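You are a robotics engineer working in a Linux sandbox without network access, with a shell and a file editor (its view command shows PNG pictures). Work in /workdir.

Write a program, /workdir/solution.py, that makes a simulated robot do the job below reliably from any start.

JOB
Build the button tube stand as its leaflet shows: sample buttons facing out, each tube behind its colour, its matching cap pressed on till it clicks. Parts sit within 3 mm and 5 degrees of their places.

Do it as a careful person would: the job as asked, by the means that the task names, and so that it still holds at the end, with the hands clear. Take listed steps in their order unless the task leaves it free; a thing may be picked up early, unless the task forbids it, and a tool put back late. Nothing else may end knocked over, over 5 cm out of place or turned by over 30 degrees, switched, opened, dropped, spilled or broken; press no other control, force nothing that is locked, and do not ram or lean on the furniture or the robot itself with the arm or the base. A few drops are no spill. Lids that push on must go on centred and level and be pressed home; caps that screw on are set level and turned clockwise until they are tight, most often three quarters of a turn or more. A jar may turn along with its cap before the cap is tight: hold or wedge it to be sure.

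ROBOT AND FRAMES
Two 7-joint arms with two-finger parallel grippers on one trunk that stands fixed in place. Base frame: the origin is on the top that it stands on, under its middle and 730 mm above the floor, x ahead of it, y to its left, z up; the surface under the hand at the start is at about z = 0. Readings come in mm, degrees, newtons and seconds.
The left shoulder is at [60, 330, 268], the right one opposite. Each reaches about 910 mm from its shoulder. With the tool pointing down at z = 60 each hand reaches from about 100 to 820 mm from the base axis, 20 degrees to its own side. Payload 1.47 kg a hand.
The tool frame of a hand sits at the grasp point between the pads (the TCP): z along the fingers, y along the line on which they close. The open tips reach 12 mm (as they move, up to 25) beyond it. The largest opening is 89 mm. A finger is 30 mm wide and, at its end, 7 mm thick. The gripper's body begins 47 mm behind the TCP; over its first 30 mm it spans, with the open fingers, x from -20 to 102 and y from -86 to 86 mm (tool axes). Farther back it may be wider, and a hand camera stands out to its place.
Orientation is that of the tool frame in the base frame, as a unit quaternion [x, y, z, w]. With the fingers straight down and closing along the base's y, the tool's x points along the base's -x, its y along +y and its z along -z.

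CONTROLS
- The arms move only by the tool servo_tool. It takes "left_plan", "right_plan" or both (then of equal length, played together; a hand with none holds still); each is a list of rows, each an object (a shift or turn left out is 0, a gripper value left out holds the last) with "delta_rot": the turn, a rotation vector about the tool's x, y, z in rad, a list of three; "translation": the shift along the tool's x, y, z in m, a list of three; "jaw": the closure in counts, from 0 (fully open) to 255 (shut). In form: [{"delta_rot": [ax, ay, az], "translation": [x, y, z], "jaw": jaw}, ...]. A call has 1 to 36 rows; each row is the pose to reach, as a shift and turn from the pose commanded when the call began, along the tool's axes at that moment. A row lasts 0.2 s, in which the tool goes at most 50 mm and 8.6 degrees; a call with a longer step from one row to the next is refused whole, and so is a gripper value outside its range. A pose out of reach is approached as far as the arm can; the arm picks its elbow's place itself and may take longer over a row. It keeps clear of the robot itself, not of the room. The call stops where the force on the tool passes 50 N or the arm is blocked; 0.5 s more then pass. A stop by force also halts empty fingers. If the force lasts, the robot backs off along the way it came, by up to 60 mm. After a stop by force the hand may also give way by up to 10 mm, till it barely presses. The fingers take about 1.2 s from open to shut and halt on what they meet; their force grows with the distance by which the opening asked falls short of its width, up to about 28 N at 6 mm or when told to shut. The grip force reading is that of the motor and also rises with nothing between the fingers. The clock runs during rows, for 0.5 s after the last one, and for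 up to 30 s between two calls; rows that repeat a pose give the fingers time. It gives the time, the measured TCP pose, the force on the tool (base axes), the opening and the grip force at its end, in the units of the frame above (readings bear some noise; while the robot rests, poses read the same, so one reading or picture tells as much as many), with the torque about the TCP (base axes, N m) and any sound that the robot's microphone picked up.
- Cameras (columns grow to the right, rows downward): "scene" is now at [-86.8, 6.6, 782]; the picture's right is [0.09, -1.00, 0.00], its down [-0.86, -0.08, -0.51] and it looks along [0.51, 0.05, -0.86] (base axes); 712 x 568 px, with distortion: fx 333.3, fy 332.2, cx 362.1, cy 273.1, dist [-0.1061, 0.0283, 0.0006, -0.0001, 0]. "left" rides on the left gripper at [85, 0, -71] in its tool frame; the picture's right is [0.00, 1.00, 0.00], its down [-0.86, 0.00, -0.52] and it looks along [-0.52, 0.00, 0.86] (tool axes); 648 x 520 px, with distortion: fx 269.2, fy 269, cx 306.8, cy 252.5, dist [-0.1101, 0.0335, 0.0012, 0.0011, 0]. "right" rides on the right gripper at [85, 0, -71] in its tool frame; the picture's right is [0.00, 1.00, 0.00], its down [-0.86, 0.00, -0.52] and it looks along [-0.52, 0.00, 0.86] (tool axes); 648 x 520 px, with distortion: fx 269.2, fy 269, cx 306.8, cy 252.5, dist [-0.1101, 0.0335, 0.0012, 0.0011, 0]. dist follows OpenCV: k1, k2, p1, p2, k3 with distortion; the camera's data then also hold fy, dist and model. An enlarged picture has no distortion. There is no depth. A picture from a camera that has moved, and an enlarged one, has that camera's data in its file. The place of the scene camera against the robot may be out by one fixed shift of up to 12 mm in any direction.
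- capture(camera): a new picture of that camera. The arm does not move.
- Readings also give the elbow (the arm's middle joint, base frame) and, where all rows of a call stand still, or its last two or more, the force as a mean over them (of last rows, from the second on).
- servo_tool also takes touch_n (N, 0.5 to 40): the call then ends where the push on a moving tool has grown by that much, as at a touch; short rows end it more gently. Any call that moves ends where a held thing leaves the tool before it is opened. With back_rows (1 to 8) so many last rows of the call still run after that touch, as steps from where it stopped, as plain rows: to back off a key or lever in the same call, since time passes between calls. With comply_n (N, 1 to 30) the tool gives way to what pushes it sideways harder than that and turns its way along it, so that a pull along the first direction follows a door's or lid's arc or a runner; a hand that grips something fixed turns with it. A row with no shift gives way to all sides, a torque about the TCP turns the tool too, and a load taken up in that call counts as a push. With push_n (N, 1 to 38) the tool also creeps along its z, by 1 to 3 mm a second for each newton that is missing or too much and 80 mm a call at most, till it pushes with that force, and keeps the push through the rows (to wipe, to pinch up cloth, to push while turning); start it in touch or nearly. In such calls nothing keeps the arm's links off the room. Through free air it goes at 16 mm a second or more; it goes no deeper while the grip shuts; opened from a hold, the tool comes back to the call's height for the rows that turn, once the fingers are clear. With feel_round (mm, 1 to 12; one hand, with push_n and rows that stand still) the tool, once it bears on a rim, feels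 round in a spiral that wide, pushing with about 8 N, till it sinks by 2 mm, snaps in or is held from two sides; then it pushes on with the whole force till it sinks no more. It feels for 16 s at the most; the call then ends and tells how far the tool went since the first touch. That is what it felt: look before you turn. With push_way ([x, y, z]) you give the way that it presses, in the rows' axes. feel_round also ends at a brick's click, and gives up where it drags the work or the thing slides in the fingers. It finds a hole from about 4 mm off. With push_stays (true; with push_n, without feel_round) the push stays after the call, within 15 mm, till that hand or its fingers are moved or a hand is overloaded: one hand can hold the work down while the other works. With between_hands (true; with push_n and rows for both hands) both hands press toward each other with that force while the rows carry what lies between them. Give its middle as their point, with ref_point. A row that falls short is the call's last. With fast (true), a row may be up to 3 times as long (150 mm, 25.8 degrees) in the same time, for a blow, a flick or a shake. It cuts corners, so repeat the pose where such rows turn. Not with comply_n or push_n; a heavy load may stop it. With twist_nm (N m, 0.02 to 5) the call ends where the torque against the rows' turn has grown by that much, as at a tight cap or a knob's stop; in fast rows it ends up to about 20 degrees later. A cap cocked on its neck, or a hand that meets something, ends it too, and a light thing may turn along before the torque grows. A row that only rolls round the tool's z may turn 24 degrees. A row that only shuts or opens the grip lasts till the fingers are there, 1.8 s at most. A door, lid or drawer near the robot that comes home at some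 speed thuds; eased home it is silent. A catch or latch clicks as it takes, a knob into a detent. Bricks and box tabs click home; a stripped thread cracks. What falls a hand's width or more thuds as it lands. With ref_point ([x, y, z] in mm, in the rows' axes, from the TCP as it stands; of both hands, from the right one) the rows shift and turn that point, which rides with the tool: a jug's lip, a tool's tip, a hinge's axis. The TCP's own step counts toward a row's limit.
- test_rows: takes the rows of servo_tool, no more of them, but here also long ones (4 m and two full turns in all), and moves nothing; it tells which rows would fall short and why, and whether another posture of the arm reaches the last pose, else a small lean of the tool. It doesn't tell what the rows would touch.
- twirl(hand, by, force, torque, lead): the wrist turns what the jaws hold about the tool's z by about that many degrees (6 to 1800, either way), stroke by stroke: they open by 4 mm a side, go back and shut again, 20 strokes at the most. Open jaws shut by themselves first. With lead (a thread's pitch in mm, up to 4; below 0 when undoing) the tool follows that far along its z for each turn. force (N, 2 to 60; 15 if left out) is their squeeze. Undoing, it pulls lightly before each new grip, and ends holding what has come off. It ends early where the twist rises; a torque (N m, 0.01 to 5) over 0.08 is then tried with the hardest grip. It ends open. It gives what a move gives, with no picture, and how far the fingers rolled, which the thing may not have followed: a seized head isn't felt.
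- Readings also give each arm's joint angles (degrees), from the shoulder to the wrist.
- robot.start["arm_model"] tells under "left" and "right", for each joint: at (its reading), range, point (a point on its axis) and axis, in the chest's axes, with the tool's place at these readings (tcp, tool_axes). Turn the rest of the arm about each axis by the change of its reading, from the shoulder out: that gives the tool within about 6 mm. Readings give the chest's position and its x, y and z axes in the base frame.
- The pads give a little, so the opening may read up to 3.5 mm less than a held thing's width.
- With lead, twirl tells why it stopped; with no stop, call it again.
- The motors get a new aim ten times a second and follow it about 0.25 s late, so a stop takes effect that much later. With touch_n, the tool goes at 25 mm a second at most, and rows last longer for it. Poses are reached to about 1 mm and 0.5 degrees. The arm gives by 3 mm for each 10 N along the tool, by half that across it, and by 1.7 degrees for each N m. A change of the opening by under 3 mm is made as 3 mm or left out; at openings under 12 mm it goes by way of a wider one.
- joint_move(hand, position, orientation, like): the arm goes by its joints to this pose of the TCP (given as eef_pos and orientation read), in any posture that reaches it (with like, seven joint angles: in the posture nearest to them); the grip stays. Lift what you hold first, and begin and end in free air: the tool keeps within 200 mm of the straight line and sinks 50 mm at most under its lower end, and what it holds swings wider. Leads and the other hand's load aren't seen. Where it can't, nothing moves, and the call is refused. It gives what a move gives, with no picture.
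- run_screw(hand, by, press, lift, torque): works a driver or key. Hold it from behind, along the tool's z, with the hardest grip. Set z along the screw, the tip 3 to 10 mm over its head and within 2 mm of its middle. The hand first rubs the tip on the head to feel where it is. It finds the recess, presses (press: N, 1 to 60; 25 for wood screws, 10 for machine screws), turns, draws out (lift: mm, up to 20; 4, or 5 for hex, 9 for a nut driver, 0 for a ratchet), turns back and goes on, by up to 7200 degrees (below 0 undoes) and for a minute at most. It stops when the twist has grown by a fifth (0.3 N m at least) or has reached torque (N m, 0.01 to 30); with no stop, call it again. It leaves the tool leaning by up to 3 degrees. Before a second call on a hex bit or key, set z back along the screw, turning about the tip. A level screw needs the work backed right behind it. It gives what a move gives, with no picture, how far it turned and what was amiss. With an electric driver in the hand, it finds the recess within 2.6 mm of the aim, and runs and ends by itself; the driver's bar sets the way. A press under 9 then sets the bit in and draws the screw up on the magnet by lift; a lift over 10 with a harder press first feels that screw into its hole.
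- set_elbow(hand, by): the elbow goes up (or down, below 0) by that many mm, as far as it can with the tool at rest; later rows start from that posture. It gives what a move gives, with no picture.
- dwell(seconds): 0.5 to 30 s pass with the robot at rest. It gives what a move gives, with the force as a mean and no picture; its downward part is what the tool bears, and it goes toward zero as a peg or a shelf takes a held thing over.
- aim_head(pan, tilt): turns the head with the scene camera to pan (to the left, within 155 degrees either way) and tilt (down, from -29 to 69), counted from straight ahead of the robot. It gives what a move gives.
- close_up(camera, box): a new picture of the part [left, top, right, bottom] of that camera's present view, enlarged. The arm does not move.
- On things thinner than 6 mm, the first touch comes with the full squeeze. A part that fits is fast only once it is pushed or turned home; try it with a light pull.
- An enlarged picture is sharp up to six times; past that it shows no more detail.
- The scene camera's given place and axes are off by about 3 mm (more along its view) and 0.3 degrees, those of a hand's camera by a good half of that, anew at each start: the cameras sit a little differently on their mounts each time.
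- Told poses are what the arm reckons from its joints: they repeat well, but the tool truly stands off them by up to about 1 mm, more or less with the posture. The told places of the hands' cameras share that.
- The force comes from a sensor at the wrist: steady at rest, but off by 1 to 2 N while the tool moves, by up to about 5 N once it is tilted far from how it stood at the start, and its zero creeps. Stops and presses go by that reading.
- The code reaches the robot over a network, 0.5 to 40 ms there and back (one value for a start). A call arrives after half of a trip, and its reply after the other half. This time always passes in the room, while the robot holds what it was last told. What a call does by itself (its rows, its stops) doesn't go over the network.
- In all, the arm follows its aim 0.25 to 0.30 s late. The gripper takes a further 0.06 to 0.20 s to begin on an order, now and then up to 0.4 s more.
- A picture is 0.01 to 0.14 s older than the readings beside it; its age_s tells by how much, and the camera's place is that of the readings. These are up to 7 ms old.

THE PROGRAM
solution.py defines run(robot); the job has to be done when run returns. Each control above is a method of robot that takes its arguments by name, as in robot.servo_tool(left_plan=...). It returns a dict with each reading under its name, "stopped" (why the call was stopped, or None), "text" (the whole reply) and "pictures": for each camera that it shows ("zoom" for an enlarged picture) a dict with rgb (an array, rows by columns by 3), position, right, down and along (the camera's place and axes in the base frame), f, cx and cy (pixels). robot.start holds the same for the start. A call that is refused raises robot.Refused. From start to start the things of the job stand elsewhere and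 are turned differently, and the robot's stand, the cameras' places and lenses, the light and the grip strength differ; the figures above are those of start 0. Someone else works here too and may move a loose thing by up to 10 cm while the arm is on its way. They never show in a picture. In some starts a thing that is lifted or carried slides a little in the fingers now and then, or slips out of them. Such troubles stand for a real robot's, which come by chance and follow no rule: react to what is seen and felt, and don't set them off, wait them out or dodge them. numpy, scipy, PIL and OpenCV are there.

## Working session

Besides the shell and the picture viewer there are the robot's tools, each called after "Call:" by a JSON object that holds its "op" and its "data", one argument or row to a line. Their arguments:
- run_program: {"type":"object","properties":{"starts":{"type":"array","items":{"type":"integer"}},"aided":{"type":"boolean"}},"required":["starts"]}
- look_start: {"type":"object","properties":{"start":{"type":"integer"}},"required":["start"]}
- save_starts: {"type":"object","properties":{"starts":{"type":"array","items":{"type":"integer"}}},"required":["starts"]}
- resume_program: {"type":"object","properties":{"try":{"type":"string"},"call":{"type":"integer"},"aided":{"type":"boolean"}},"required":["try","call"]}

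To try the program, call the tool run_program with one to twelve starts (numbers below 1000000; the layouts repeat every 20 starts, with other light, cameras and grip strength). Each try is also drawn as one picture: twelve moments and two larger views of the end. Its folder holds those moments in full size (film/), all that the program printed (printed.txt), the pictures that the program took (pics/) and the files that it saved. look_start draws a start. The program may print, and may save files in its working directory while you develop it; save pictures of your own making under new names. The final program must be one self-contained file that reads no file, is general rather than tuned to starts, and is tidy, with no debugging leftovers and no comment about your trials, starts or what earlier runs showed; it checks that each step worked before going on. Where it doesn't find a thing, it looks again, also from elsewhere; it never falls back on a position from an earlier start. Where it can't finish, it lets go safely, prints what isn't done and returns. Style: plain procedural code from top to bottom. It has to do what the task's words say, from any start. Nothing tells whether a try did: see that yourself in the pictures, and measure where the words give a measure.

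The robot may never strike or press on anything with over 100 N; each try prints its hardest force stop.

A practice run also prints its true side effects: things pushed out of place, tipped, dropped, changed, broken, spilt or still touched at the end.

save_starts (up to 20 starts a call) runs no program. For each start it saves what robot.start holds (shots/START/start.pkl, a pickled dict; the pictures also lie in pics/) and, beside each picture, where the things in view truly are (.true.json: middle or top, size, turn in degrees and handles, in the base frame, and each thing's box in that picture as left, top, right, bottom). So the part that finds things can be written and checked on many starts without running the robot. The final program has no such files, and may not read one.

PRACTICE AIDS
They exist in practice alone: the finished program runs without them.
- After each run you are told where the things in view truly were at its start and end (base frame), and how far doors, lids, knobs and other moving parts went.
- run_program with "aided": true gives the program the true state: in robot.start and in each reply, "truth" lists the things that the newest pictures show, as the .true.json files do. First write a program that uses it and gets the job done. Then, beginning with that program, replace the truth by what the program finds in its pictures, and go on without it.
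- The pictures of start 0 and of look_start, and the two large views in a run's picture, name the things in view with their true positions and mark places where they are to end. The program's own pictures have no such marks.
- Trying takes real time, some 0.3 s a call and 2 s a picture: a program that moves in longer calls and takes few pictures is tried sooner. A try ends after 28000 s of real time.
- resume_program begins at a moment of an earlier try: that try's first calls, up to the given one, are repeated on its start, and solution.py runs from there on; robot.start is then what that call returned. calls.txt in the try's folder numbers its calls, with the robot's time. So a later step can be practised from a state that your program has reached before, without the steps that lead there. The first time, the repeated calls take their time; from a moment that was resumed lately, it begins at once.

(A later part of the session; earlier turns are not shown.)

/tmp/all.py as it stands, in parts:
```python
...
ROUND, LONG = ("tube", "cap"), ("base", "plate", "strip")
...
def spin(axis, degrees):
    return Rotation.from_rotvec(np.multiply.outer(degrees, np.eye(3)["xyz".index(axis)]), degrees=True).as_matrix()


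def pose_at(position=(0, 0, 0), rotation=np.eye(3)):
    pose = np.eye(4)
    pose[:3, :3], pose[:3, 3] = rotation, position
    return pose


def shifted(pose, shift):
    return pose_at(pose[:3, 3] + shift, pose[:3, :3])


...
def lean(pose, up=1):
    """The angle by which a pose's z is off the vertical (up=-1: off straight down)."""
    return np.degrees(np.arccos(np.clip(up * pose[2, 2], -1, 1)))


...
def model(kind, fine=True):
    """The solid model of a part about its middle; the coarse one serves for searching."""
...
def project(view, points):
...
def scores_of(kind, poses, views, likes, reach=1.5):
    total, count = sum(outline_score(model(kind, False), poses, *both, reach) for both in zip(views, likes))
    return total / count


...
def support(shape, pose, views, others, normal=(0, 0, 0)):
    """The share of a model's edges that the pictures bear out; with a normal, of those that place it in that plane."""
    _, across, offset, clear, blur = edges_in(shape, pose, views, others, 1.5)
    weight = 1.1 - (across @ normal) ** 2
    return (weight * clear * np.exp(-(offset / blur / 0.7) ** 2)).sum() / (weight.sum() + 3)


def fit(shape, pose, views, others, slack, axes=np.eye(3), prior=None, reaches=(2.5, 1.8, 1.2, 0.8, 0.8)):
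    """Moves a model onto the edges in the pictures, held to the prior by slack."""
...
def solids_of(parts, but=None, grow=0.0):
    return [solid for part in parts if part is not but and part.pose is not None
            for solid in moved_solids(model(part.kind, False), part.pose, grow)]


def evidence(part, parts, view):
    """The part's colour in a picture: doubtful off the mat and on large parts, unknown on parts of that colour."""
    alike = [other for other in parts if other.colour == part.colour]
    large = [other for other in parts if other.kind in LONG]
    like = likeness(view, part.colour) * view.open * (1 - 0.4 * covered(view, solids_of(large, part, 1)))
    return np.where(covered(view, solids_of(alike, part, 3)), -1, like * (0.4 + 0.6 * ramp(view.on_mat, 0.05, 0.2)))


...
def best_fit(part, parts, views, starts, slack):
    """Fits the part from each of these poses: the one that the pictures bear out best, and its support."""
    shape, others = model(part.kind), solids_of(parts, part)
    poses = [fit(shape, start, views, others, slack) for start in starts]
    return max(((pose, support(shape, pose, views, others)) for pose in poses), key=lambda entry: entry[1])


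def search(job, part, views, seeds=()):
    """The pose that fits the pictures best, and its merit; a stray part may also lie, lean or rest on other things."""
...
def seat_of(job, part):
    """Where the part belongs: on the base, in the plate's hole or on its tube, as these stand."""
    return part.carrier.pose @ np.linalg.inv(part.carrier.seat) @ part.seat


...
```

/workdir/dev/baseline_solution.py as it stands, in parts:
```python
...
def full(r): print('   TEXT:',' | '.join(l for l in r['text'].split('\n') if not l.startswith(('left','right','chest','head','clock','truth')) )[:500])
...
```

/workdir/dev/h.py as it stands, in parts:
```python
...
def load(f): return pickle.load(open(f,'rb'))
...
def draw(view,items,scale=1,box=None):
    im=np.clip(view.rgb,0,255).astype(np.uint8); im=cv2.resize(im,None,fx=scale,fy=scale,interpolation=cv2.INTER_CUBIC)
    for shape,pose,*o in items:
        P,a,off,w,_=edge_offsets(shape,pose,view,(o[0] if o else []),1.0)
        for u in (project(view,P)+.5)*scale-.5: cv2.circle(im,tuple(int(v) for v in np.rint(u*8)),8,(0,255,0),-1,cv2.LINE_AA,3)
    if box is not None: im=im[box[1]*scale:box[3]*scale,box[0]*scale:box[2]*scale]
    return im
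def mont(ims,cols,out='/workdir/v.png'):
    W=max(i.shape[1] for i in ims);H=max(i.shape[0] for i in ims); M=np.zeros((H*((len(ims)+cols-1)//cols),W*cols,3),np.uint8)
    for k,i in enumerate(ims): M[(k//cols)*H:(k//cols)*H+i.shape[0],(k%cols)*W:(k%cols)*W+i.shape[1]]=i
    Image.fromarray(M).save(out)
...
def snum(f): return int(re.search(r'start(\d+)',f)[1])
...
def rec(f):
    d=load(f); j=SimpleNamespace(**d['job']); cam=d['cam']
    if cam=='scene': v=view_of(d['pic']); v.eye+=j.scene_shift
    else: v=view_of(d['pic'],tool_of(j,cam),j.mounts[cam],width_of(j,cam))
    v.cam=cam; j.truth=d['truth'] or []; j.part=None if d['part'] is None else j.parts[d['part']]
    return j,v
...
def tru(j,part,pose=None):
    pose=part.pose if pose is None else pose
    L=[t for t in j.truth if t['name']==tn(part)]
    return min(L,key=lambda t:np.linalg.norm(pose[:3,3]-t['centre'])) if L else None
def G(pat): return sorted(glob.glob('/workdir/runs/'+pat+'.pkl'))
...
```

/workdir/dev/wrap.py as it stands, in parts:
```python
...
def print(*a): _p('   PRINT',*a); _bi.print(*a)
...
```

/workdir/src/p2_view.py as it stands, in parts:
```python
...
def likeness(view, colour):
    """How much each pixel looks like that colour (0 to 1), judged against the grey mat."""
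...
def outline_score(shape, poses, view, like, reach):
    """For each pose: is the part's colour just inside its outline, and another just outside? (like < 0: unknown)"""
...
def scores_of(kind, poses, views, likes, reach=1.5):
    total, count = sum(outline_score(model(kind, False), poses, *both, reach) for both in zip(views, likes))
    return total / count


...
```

```bash
cd /workdir/dev; ls ../runs/020_start32/*blue_tube_set_in* ; cat > t39.py <<'E'
from h import *
F=G('020_start32/009*')+G('020_start32/010*')+G('020_start32/*blue_tube_set_in*')
ims=[]
for f in F:
    j,v=rec(f)
    if j.hold is None: continue
    shape, axes = model(j.hold.part.kind), v.tool[:3, :3]
    out=[]
    for aside, down in product((0, -3, 3), (0, 3, 6, 9, 12, 15)):
        start = shifted(v.tool @ j.hold.pose, axes @ (aside, 0, down))
        pose = fit(shape, start, [v], [], [1.2, 0.1, 1 if down else 0.3, 0.05, 0.2, 0.05], axes)
        out.append(support(shape, pose, [v], [], axes[:, 1]))
    print(f[14:],np.array(out).reshape(3,6),sep='\n')
    ims.append(draw(v,[(shape,v.tool@j.hold.pose)],2,(180,130,440,420)))
mont(ims[:6],3)
E
python t39.py
```

```text
../runs/020_start32/048_blue_tube_set_in_left.pkl
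../runs/020_start32/049_blue_tube_set_in_left.pkl
../runs/020_start32/057_blue_tube_set_in_right.pkl
../runs/020_start32/058_blue_tube_set_in_right.pkl
../runs/020_start32/066_blue_tube_set_in_left.pkl
../runs/020_start32/067_blue_tube_set_in_left.pkl
020_start32/009_end_piece_set_in_right.pkl
[[0.35 0.23 0.29 0.3  0.51 0.4 ]
 [0.25 0.35 0.3  0.29 0.3  0.63]
 [0.23 0.33 0.4  0.48 0.4  0.33]]
020_start32/010_end_piece_set_in_right.pkl
[[0.37 0.37 0.32 0.75 0.62 0.44]
 [0.31 0.25 0.37 0.35 0.57 0.43]
 [0.31 0.47 0.35 0.35 0.31 0.39]]
020_start32/048_blue_tube_set_in_left.pkl
[[0.41 0.31 0.4  0.44 0.52 0.59]
 [0.37 0.37 0.37 0.38 0.4  0.53]
 [0.31 0.32 0.42 0.56 0.56 0.49]]
020_start32/057_blue_tube_set_in_right.pkl
[[0.28 0.39 0.36 0.42 0.4  0.38]
 [0.24 0.25 0.45 0.42 0.4  0.42]
 [0.34 0.36 0.43 0.41 0.36 0.38]]
020_start32/058_blue_tube_set_in_right.pkl
[[0.26 0.42 0.4  0.43 0.4  0.37]
 [0.25 0.31 0.39 0.41 0.38 0.41]
 [0.29 0.42 0.46 0.4  0.41 0.35]]
020_start32/066_blue_tube_set_in_left.pkl
[[0.6  0.53 0.46 0.5  0.5  0.44]
 [0.49 0.62 0.53 0.46 0.5  0.53]
 [0.49 0.43 0.4  0.47 0.37 0.5 ]]
```

View /workdir/v.png

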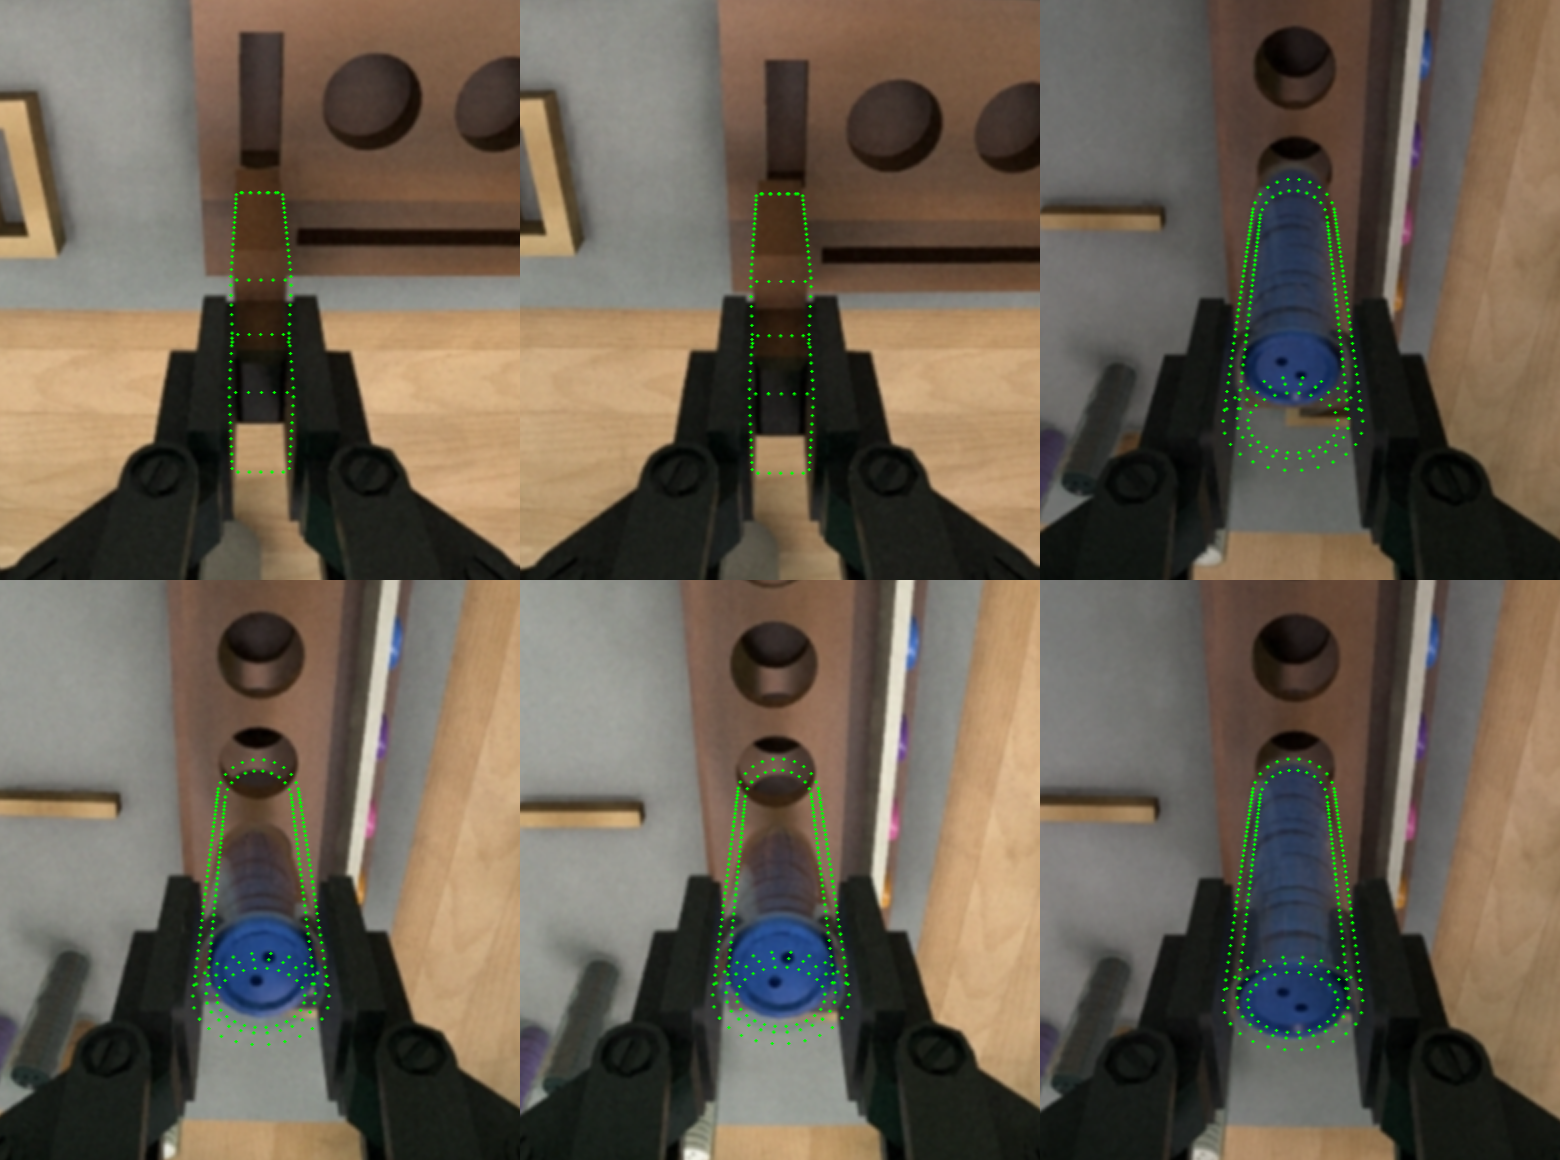

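```bash
cd /workdir && python - <<'E'
def sub(f,a,b,n=1):
    s=open('src/'+f).read(); assert s.count(a)>=1,(f,a); open('src/'+f,'w').write(s.replace(a,b,n))
sub('p2_view.py','''    total, count = sum(outline_score(model(kind, False), poses, *both, reach) for both in zip(views, likes))
    return total / count''','''    total, count = np.hstack([sum(outline_score(model(kind, False), batch, *both, reach) for both in zip(views, likes))
                              for batch in np.split(poses, range(500, len(poses), 500))])
    return total / count''')
E
cd dev; cat > t40.py <<'E'
from h import *
# cache held views
out=[]
for f in G('020_start*/*set_in*')+G('018_start*/*set_in*'):
    d=load(f)
    if d['job']['hold'] is None: continue
    s=snum(f); k=d['job']['hold'].part.kind
    if k in ROUND and s not in (32,34,36,37,39,41): continue
    j,v=rec(f); t=tru(j,j.part,v.tool@j.hold.pose)
    for c in (j.part.colour,): likeness(v,c)
    v.rays=None; v.grey=None; v.on_mat=None; v.rgb=v.rgb.astype(np.float16); v.looks={c:v.looks[c].astype(np.float16)}
    out.append((f[14:],v,j.hold.pose,k,j.part.colour,t))
pickle.dump(out,open('/tmp/held.pkl','wb')); print(len(out))
E
python t40.py; free -m
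```

```text
146
               total        used        free      shared  buff/cache   available
Mem:            3984         426        2514          13        1273        3557
Swap:              0           0           0
```

```bash
cd /workdir/dev; cat > t41.py <<'E'
from h import *
D=pickle.load(open('/tmp/held.pkl','rb'))
def mh(kind,colour,hold,view):
    shape,axes=model(kind),view.tool[:3,:3]; likes=[view.looks[colour]]
    starts=np.array([view.tool@pose_at((aside,0,down),spin('y',pitch))@hold for aside,down,pitch in product((0,-4,4),range(0,20,2),(0,-4,4,-10,10,-20,20) if kind not in LONG else (0,-3,3))])
    sc=scores_of(kind,starts,[view],likes,2.5)
    cands=[starts[0]]+list(starts[np.argsort(-sc)[:N]])+[view.tool@pose_at((0,0,down))@hold for down in range(3,19,3)]
    R=[]
    for k,s in enumerate(cands):
        p=fit(shape,s,[view],[],[1.2,.1,1.5,.05,2,.05] if k else [1.2,.1,.3,.05,.2,.05],axes)
        a=support(shape,p,[view],[],axes[:,1]); b=scores_of(kind,p[None],[view],likes)[0]
        R.append((p,a,b))
    return R
N=8
res=[]
rng=np.random.default_rng(0)
for name,v,hold,kind,colour,t in D:
    v.rgb=v.rgb.astype(np.float32); v.looks={c:a.astype(np.float32) for c,a in v.looks.items()}
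    for syn in (0,1):
        h2=hold
        if syn: h2=np.linalg.inv(pose_at((rng.normal()*1,0,rng.uniform(4,16)),spin('y',rng.normal()*2*(kind not in LONG))))@hold
        R=mh(kind,colour,h2,v)
        res.append((name,kind,colour,syn,t,v.tool,hold,h2,R))
    v.rgb=None; v.looks=None
pickle.dump(res,open('/tmp/res.pkl','wb'))
E
time python t41.py; cat > t42.py <<'E'
from h import *
res=pickle.load(open('/tmp/res.pkl','rb'))
for pw in (0,.5,1):
  print('power',pw)
  for kind in ('end','plate','strip','tube','cap'):
    A=[];B=[];bad=[]
    for name,k,colour,syn,t,tool,hold,h2,R in res:
        if k!=kind: continue
        m=np.array([a**(1-pw)*b**pw for p,a,b in R]); i=m[1:].argmax()+1
        ref=tool@hold; e=np.linalg.inv(tool)@R[i][0]-hold
        real=t is not None and (np.linalg.norm(ref[:3,3]-t['centre'])>5 or 5<t['tilt'])
        if real: continue
        far=np.linalg.norm(e[:3,3])>2.5
        if syn: B.append(m[i]/m[0]); bad.append(far)
        elif far: A.append(m[i]/m[0])
    print('  ',kind,'null->far ratios',np.sort(A)[-5:],'| slid ratios',np.sort(B)[:5],'bad',sum(bad),'/',len(bad))
E
python t42.py
```

```text
power 0
   end null->far ratios [0.78 0.79 0.8  0.86 0.86] | slid ratios [1.39 1.78 1.81 1.83 1.84] bad 9 / 28
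   plate null->far ratios [] | slid ratios [2.64 2.8  3.08 3.22 3.51] bad 0 / 15
   strip null->far ratios [1.06 1.1  1.13 1.14 1.25] | slid ratios [0.89 1.08 1.09 1.18 1.19] bad 8 / 10
   tube null->far ratios [1.16 1.18 1.19 1.21 1.22] | slid ratios [1.24 1.29 1.33 1.33 1.41] bad 19 / 42
   cap null->far ratios [0.84 0.87 0.96 0.98 0.98] | slid ratios [1.36 1.37 1.47 1.53 1.63] bad 3 / 42
power 0.5
   end null->far ratios [0.87 0.89 0.91 0.94 0.95] | slid ratios [1.29 1.37 1.43 1.49 1.54] bad 9 / 28
   plate null->far ratios [] | slid ratios [2.08 2.32 2.49 2.73 2.82] bad 0 / 15
   strip null->far ratios [1.23 1.26 1.32 1.32 1.44] | slid ratios [1.08 1.2  1.21 1.29 1.39] bad 8 / 10
   tube null->far ratios [1.05 1.05 1.07 1.09 1.19] | slid ratios [1.27 1.36 1.49 1.54 1.55] bad 18 / 42
   cap null->far ratios [0.99 1.   1.01 1.01 1.04] | slid ratios [2.   2.15 2.18 2.27 2.3 ] bad 4 / 42
power 1
   end null->far ratios [1.15 1.15 1.17 1.23 1.28] | slid ratios [1.07 1.11 1.19 1.19 1.22] bad 25 / 28
   plate null->far ratios [] | slid ratios [1.4  1.42 1.74 1.95 2.31] bad 1 / 15
   strip null->far ratios [1.51 1.55 1.76 1.79 1.92] | slid ratios [1.22 1.36 1.37 1.72 1.72] bad 10 / 10
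   tube null->far ratios [1.06 1.07 1.11 1.17 1.29] | slid ratios [1.35 1.36 1.42 1.45 1.48] bad 24 / 42
   cap null->far ratios [1.17 1.17 1.18 1.29 1.7 ] | slid ratios [2.68 2.73 2.94 3.22 3.5 ] bad 22 / 42
real	1m16.909s
user	1m16.794s
sys	0m0.220s
/workdir/dev/t42.py:14: RuntimeWarning: divide by zero encountered in scalar divide
  if syn: B.append(m[i]/m[0]); bad.append(far)
```

```bash
cd /workdir/dev; cat > t41.py <<'E'
from h import *
D=pickle.load(open('/tmp/held.pkl','rb'))
def mh(kind,colour,hold,view):
    shape,axes=model(kind),view.tool[:3,:3]; likes=[view.looks[colour]]
    R=[]
    for down in range(0,19,2):
        s=view.tool@pose_at((0,0,down))@hold
        p=fit(shape,s,[view],[],[1.0,.1,.7 if down else .3,.05,.2,.05],axes)
        a=support(shape,p,[view],[],axes[:,1]); b=scores_of(kind,p[None],[view],likes)[0]
        R.append((p,a,b))
    return R
res=[]
rng=np.random.default_rng(0)
for name,v,hold,kind,colour,t in D:
    v.rgb=v.rgb.astype(np.float32); v.looks={c:a.astype(np.float32) for c,a in v.looks.items()}
    for syn in (0,1,1):
        h2=hold
        if syn: h2=np.linalg.inv(pose_at((rng.normal()*.3,0,rng.uniform(4,16)),spin('y',rng.normal()*.3*(kind not in LONG))))@hold
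        R=mh(kind,colour,h2,v)
        res.append((name,kind,colour,syn,t,v.tool,hold,h2,R))
    v.rgb=None; v.looks=None
pickle.dump(res,open('/tmp/res.pkl','wb'))
E
time python t41.py; python t42.py 2>/dev/null
```

```text
power 0
   end null->far ratios [0.69 0.72 0.72 0.75 0.84] | slid ratios [1.43 1.7  1.73 1.83 1.91] bad 0 / 56
   plate null->far ratios [0.6  0.61 0.64 0.69 0.72] | slid ratios [2.73 2.92 3.04 3.11 3.22] bad 0 / 30
   strip null->far ratios [0.99 1.07 1.1  1.11 1.18] | slid ratios [0.92 1.03 1.04 1.11 1.14] bad 10 / 20
   tube null->far ratios [0.96 0.98 0.99 1.   1.04] | slid ratios [1.11 1.13 1.16 1.25 1.26] bad 5 / 84
   cap null->far ratios [0.58 0.61 0.62 0.76 0.81] | slid ratios [1.53 1.56 1.58 1.59 1.63] bad 0 / 84
power 0.5
   end null->far ratios [0.78 0.78 0.8  0.81 0.86] | slid ratios [1.28 1.35 1.47 1.48 1.48] bad 0 / 56
   plate null->far ratios [0.7  0.71] | slid ratios [2.22 2.51 2.61 2.85 2.91] bad 0 / 30
   strip null->far ratios [1.14 1.2  1.21 1.36 1.45] | slid ratios [1.11 1.18 1.21 1.21 1.22] bad 15 / 20
   tube null->far ratios [0.84 0.9  0.91 0.94] | slid ratios [1.25 1.32 1.34 1.35 1.36] bad 1 / 84
   cap null->far ratios [0.74 1.01] | slid ratios [2.18 2.22 2.27 2.39 2.44] bad 1 / 84
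power 1
   end null->far ratios [0.99 1.02 1.03 1.03 1.07] | slid ratios [1.   1.01 1.04 1.04 1.05] bad 27 / 56
   plate null->far ratios [] | slid ratios [1.47 2.02 2.15 2.21 2.28] bad 1 / 30
   strip null->far ratios [1.44 1.59 1.77 1.84 1.91] | slid ratios [1.1  1.17 1.43 1.45 1.46] bad 19 / 20
   tube null->far ratios [0.98 1.05 1.06 1.08 1.15] | slid ratios [1.25 1.3  1.33 1.35 1.37] bad 10 / 84
   cap null->far ratios [0.79 1.72] | slid ratios [2.71 2.85 2.88 3.11 3.25] bad 21 / 84
real	1m18.816s
user	1m18.584s
sys	0m0.237s
```

```bash
cd /workdir/dev; ls ../runs/020_start32/*blue_tube_relocate*; cat > t43.py <<'E'
from h import *
F=G('020_start32/*blue_tube_relocate*')
ims=[]
for k in (0,4):
    R=[rec(f) for f in F[k:k+4]]; j=R[-1][0]; views=[v for _,v in R]; part=j.part
    t=tru(j,part); print(t['centre'],t['tilt'])
    likes=[evidence(part,j.parts,v) for v in views]
    pose,m=search(j,part,views,[part.pose,seat_of(j,part)])
    for p in (pose,part.pose,seat_of(j,part)):
        q,s=best_fit(part,j.parts,views,[p],np.full(6,3))
        print(p[:3,3],q[:3,3],f'{lean(q):.1f} share {s:.2f} score',scores_of('tube',np.array([p,q]),views,likes))
    for v in views:
        u=project(v,pose[:3,3]).astype(int); r=int(70*v.focal[0]/np.linalg.norm(pose[:3,3]-v.eye))
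        im=draw(v,[(model('tube'),pose,solids_of(j.parts,part))],3,(max(0,u[0]-r),max(0,u[1]-r),u[0]+r,u[1]+r)); ims.append(cv2.resize(im,(390,390)))
mont(ims,4)
E
python t43.py
```

```text
../runs/020_start32/051_blue_tube_relocate_left.pkl
../runs/020_start32/052_blue_tube_relocate_left.pkl
../runs/020_start32/053_blue_tube_relocate_left.pkl
../runs/020_start32/054_blue_tube_relocate_scene.pkl
../runs/020_start32/060_blue_tube_relocate_right.pkl
../runs/020_start32/061_blue_tube_relocate_right.pkl
../runs/020_start32/062_blue_tube_relocate_right.pkl
../runs/020_start32/063_blue_tube_relocate_scene.pkl
[300.0, -197.0, 64.0] 0
[ 302.57 -217.97   73.6 ] [ 302.7  -218.     73.53] 33.8 share 0.56 score [0.24 0.24]
[ 299.93 -198.49   78.22] [ 299.82 -198.01   77.72] 0.3 share 0.50 score [0.12 0.13]
[ 299.05 -198.22   64.  ] [ 299.39 -197.55   64.54] 0.5 share 0.68 score [0.16 0.18]
[300.0, -198.0, 77.0] 10
[ 297.74 -196.58   77.6 ] [ 297.93 -196.85   76.71] 7.1 share 0.68 score [0.22 0.22]
[ 309.41 -202.28  131.04] [ 309.5  -201.96  131.04] 19.1 share 0.25 score [0.03 0.03]
[ 299.85 -197.31   64.  ] [ 299.32 -197.58   65.16] 0.2 share 0.51 score [0.08 0.09]
```

View /workdir/v.png

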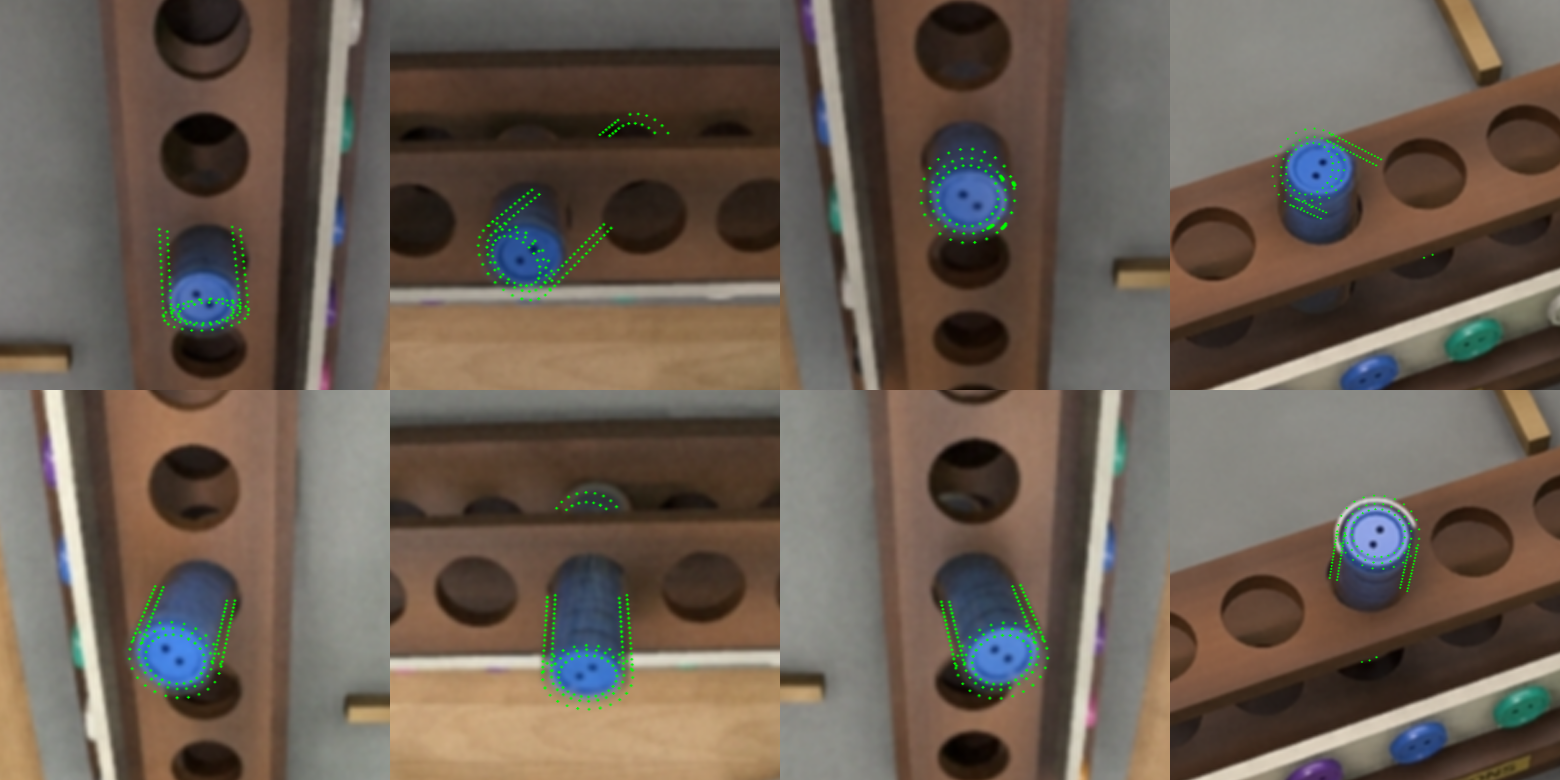

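```bash
cd /workdir && wc -l src/*.py && cat mk.sh && cat src/p0_head.py src/p1_geom.py
```

```text
   59 src/p0_head.py
  181 src/p1_geom.py
  205 src/p2_view.py
  120 src/p3_find.py
  134 src/p4_move.py
  148 src/p5_look.py
  245 src/p6_pick.py
  127 src/p7_place.py
   64 src/p8_run.py
 1283 total
#!/bin/bash
cd /workdir
if [ "$1" = final ]; then cat src/p*.py > solution.py; else cat src/p*.py dev/wrap.py "$@" > solution.py; fi
python -m pyflakes solution.py 2>/dev/null || python -m py_compile solution.py
"""Builds the button tube stand as its leaflet shows.

Every part is found by matching a solid model of it to the camera pictures, taken
with a grip that is clear of its neighbours, measured again in the hand beside its
place, set in by touch and checked. Lengths are in mm, angles in degrees; a pose is
a 4 x 4 matrix in the base frame.
"""
from functools import lru_cache
from itertools import product
from types import SimpleNamespace

import cv2
import numpy as np
from scipy.ndimage import gaussian_filter1d
from scipy.optimize import linear_sum_assignment
from scipy.spatial.transform import Rotation

# The kit. A part's x points to the back of the stand, its y to the left, its z up.
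COLOURS = ("blue", "purple", "pink", "orange", "black", "white", "teal")  # in the leaflet's order
HUES = {"blue": 218, "purple": 266, "pink": 326, "orange": 32, "teal": 165, "white": 65, "brown": 20}
MAT = 9.0  # height of the mat
ROW = np.arange(-120.0, 121.0, 40.0)  # y of the wells, the holes and the sample buttons
ROUND, LONG = ("tube", "cap"), ("base", "plate", "strip")
SIZES = {"base": (100, 344, 24), "end": (52, 12, 71), "plate": (52, 344, 10),
         "strip": (6, 280, 44), "tube": (28, 28, 90), "cap": (33, 33, 20)}
RESTS = {"end": ((60, 32, 12), [0]), "plate": ((70, 10, 12), [-100, 100]),  # the blocks that hold a part at first:
         "strip": ((28, 30, 12), [-100, 100])}  # their size and their y

# How a part may rest, first as it is laid out: the axis and the angle of its turn, the height of its middle.
STANCES = {"base": [("x", 0, 21)], "end": [("x", 0, 44.5), ("x", 90, 15), ("y", 90, 35)],
           "plate": [("x", 0, 26), ("x", 0, 14), ("y", 90, 35)], "strip": [("x", 0, 31), ("y", 90, 13)],
           "tube": [("x", 0, 54), ("x", 90, 23)], "cap": [("x", 0, 19), ("x", 180, 20), ("x", 90, 25.5)]}
FOUND = {"base": 0.4, "end": 0.4, "plate": 0.4, "strip": 0.35, "tube": 0.3, "cap": 0.35}  # least merit in a search
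SEEN = {"base": 0.5, "end": 0.6, "plate": 0.5, "strip": 0.5, "tube": 0.42, "cap": 0.5}  # least support from close by
HOME = {"end": 2.5, "plate": 2.5, "strip": 2.5, "tube": 3, "cap": 4.3}  # felt this near its seat, a part is down

# How each part is handled: the grasp point on it, the headings of the hand over it, its width and
# the opening round it, how deep it goes into its seat, and from where the hand looks at that seat.
HANDLING = {
    "end": SimpleNamespace(point=(0, 0, 31), headings=(0, 180), width=12, opening=40, depth=13, aside=(-42, 0)),
    "plate": SimpleNamespace(point=(0, 0, 13), headings=(90, 270), width=52, opening=68, depth=19, aside=(70, 0)),
    "strip": SimpleNamespace(point=(-2.15, 0, 25), headings=(90, 270), width=10.3, opening=30, depth=14,
                             aside=(-22, 0)),
    "tube": SimpleNamespace(point=(0, 0, 46), headings=range(0, 360, 15), width=28, opening=42, depth=64,
                            aside=(0, 42)),
    "cap": SimpleNamespace(point=(0, 0, 16.5), headings=range(0, 360, 15), width=33, opening=44, depth=12,
                           aside=(0, 42)),
}

# The robot.
SIDE = {"left": 1, "right": -1}
OTHER = {"left": "right", "right": "left"}
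CAMERA_PLACE = np.array([85.0, 0.0, -71.0])  # in the tool frame
CAMERA_AXES = np.array([[0, 1, 0], [-0.8559, 0, -0.5171], [-0.5171, 0, 0.8559]])
WORK_AREA = np.array([[110, -720], [600, 720]])  # two corners
ACROSS = (390, 130, -130, -390)  # where the hands look from to see the whole kit, to the left of its middle
TRAVEL = 155.0  # an empty hand this high passes over the whole kit
HOVER = 35.0  # the last look at a part is from this far behind its grip


# ---------------------------------------------------------------- geometry

def spin(axis, degrees):
    return Rotation.from_rotvec(np.multiply.outer(degrees, np.eye(3)["xyz".index(axis)]), degrees=True).as_matrix()


def pose_at(position=(0, 0, 0), rotation=np.eye(3)):
    pose = np.eye(4)
    pose[:3, :3], pose[:3, 3] = rotation, position
    return pose


def shifted(pose, shift):
    return pose_at(pose[:3, 3] + shift, pose[:3, :3])


def at_height(pose, height):
    return shifted(pose, (0, 0, height - pose[2, 3]))


def gap(first, second):
    """The distance and the angle between two poses."""
    turn = Rotation.from_matrix(first[:3, :3].T @ second[:3, :3])
    return np.linalg.norm(first[:3, 3] - second[:3, 3]), np.degrees(turn.magnitude())


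def level_axes(poses):
    """Upright axes whose y lies under the pose's y."""
    return spin("z", np.degrees(np.arctan2(-poses[..., 0, 1], poses[..., 1, 1])))


def carry_points(pose, points):
    return np.asarray(points, float) @ pose[:3, :3].T + pose[:3, 3]


def unit(vectors):
    return vectors / (np.linalg.norm(vectors, axis=-1, keepdims=True) + 1e-9)


def lean(pose, up=1):
    """The angle by which a pose's z is off the vertical (up=-1: off straight down)."""
    return np.degrees(np.arccos(np.clip(up * pose[2, 2], -1, 1)))


def oblong(x, y, at=(0, 0)):
    return np.array([[1, 1], [-1, 1], [-1, -1], [1, -1]]) * [x / 2, y / 2] + at


def circle(diameter, corners, at=(0, 0)):
    angles = np.arange(corners) * 2 * np.pi / corners
    return np.c_[np.cos(angles), np.sin(angles)] * diameter / 2 + at


def spread_over(length, step):
    count = max(1, round(length / step))
    return (np.arange(count) + 0.5) * length / count


def prism(outline, low, high, step, frame=np.eye(4), hole=False):
    """A convex solid as its faces (normal, offset) and points on its edges.

    An edge point holds its place, its direction, the normals of its two faces and
    the way out of the solid. A hole has only its upper rim, with one face.
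    """
    corners = np.c_[outline, np.zeros(len(outline))]
    runs = np.roll(corners, -1, 0) - corners
    up = np.array([0.0, 0.0, 1.0])
    sides = np.cross(unit(runs), up)
    edges = []
    for corner, run, side, before in zip(corners, runs, sides, np.roll(sides, 1, 0)):
        way = unit(run)
        for along in spread_over(np.linalg.norm(run), step):
            point = corner + along * way
            if hole:
                edges.append([point + high * up, way, up, 0 * up, -side])
            else:
                edges.append([point + high * up, way, up, side, side + up])
                edges.append([point + low * up, way, -up, side, side - up])
        if not hole:
            edges += [[corner + (low + z) * up, up, before, side, before + side]
                      for z in spread_over(high - low, step)]
    edges = np.array(edges) @ frame[:3, :3].T
    edges[:, 0] += frame[:3, 3]
    normals = np.vstack([sides, up, -up]) @ frame[:3, :3].T
    offsets = np.r_[(sides * corners).sum(1), high, -low] + normals @ frame[:3, 3]
    return edges, None if hole else (normals, offsets)


def joined(pieces):
    return SimpleNamespace(edges=np.vstack([edges for edges, _ in pieces]),
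                           solids=[solid for _, solid in pieces if solid])


@lru_cache(None)
def model(kind, fine=True):
    """The solid model of a part about its middle; the coarse one serves for searching."""
    x, y, z = SIZES[kind]
    step = (8 if kind in LONG else 2.5) * (1 if fine else 3)
    corners = 24 if fine else 8 if kind in LONG else 12
    beneath = pose_at(rotation=spin("y", 180))

    def solid(outline, low, high, frame=np.eye(4)):
        return prism(outline, low, high, step, frame)

    def rim(outline, height, frame=np.eye(4)):
        return prism(outline, 0, height, step, frame, hole=True)

    if kind == "base":
        holes = [circle(29.6, corners, (12, at)) for at in ROW] + [oblong(6.7, 280.9, (-34, 0))]
        holes += [oblong(40.6, 12.6, (12, at)) for at in (-153, 153)]
        return joined([solid(oblong(x, y), -12, 12)] + [rim(hole, 12) for hole in holes])
    if kind == "plate":
        holes = [circle(29.6, corners, (0, at)) for at in ROW]
        holes += [oblong(24.6, 12.6, (0, at)) for at in (-153, 153)]
        rims = [rim(hole, 5, face) for hole in holes for face in (np.eye(4), beneath)]
        return joined([solid(oblong(x, y), -5, 5)] + rims)
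    if kind == "end":
        return joined([solid(oblong(x, y), -23, 17), solid(oblong(40, y), -35.5, -23),
                       solid(oblong(24, y), 17, 33.5)])
    if kind == "strip":
        front = pose_at((0, 0, 5), spin("y", -90))
        buttons = [circle(20, corners, (0, at)) for at in ROW]
        return joined([solid(oblong(x, y), -22, 22)]
                      + [solid(button, 3, 7, front) if fine else rim(button, 5, front) for button in buttons])
    if kind == "tube":
        glass = solid(circle(28, corners), -44, 45)[0], None
        details = [glass, rim(circle(15.6, corners), 43.2), rim(circle(18.2, corners), 44.2)]
        return joined([solid(circle(22.6, corners), -41, 44)] + details * fine)
    details = [solid(circle(21.4, corners), 7, 11), rim(circle(31, corners), 7), rim(circle(29, corners), 9.4, beneath)]
    return joined([solid(circle(33, corners), -9.4, 5.5)] + details * fine)


@lru_cache(None)
def outside(size, is_round=False):
    """Points all over a block or an upright cylinder."""
    x, y, z = (np.linspace(-length / 2, length / 2, int(length / 12) + 2) for length in size)
    ground = circle(size[0], 16) if is_round else list(product(x, y))
    return np.array([(*place, height) for place in ground for height in z])


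def body(kind):
    return outside(SIZES[kind], kind in ROUND)


def tip_reach(opening):
    return np.interp(opening, [0, 26, 47, 68, 89], [24, 24, 22.8, 18.8, 11.7])


def hand_blocks(opening):
    """Blocks (x, y and z ranges in the tool frame) that hold the hand's side at +y."""
    pad, tip = opening / 2, tip_reach(opening)
    return [((-15, 15), (pad, pad + 7), (tip - 18, tip)),
            ((-15, 15), (pad, pad + 12.5), (tip - 41, tip - 18)),
            ((-18, 18), (pad, pad + 17), (tip - 53, tip - 39)),
            ((-18, 18), (pad / 2, pad + 36), (-47, tip - 53)),
            ((-22, 22), (0, 86), (-77, -46)),
            ((0, 104), (0, 25), (-77, -46)),
            ((-45, 45), (0, 86), (-260, -77))]


def block_model(blocks, step):
    return joined([prism(oblong(np.ptp(x), np.ptp(y), (np.mean(x), side * np.mean(y))), *z, step)
                   for x, y, z in blocks for side in (1, -1)])


def moved_solids(shape, pose, grow=0.0):
    return [(normals @ pose[:3, :3].T, offsets + grow + normals @ pose[:3, :3].T @ pose[:3, 3])
            for normals, offsets in shape.solids]


def hidden(eye, points, solids):
    """Which points lie in or behind one of the solids, as seen from the eye."""
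    result = np.zeros(len(points), bool)
    for normals, offsets in solids:
        speed = (points - eye) @ normals.T
        when = (offsets - normals @ eye) / np.where(speed == 0, 1e-9, speed)
        enter = np.where(speed < 0, when, 0).max(1)
        result |= enter < np.where(speed < 0, 1, np.minimum(when, 1)).min(1)
    return result
```

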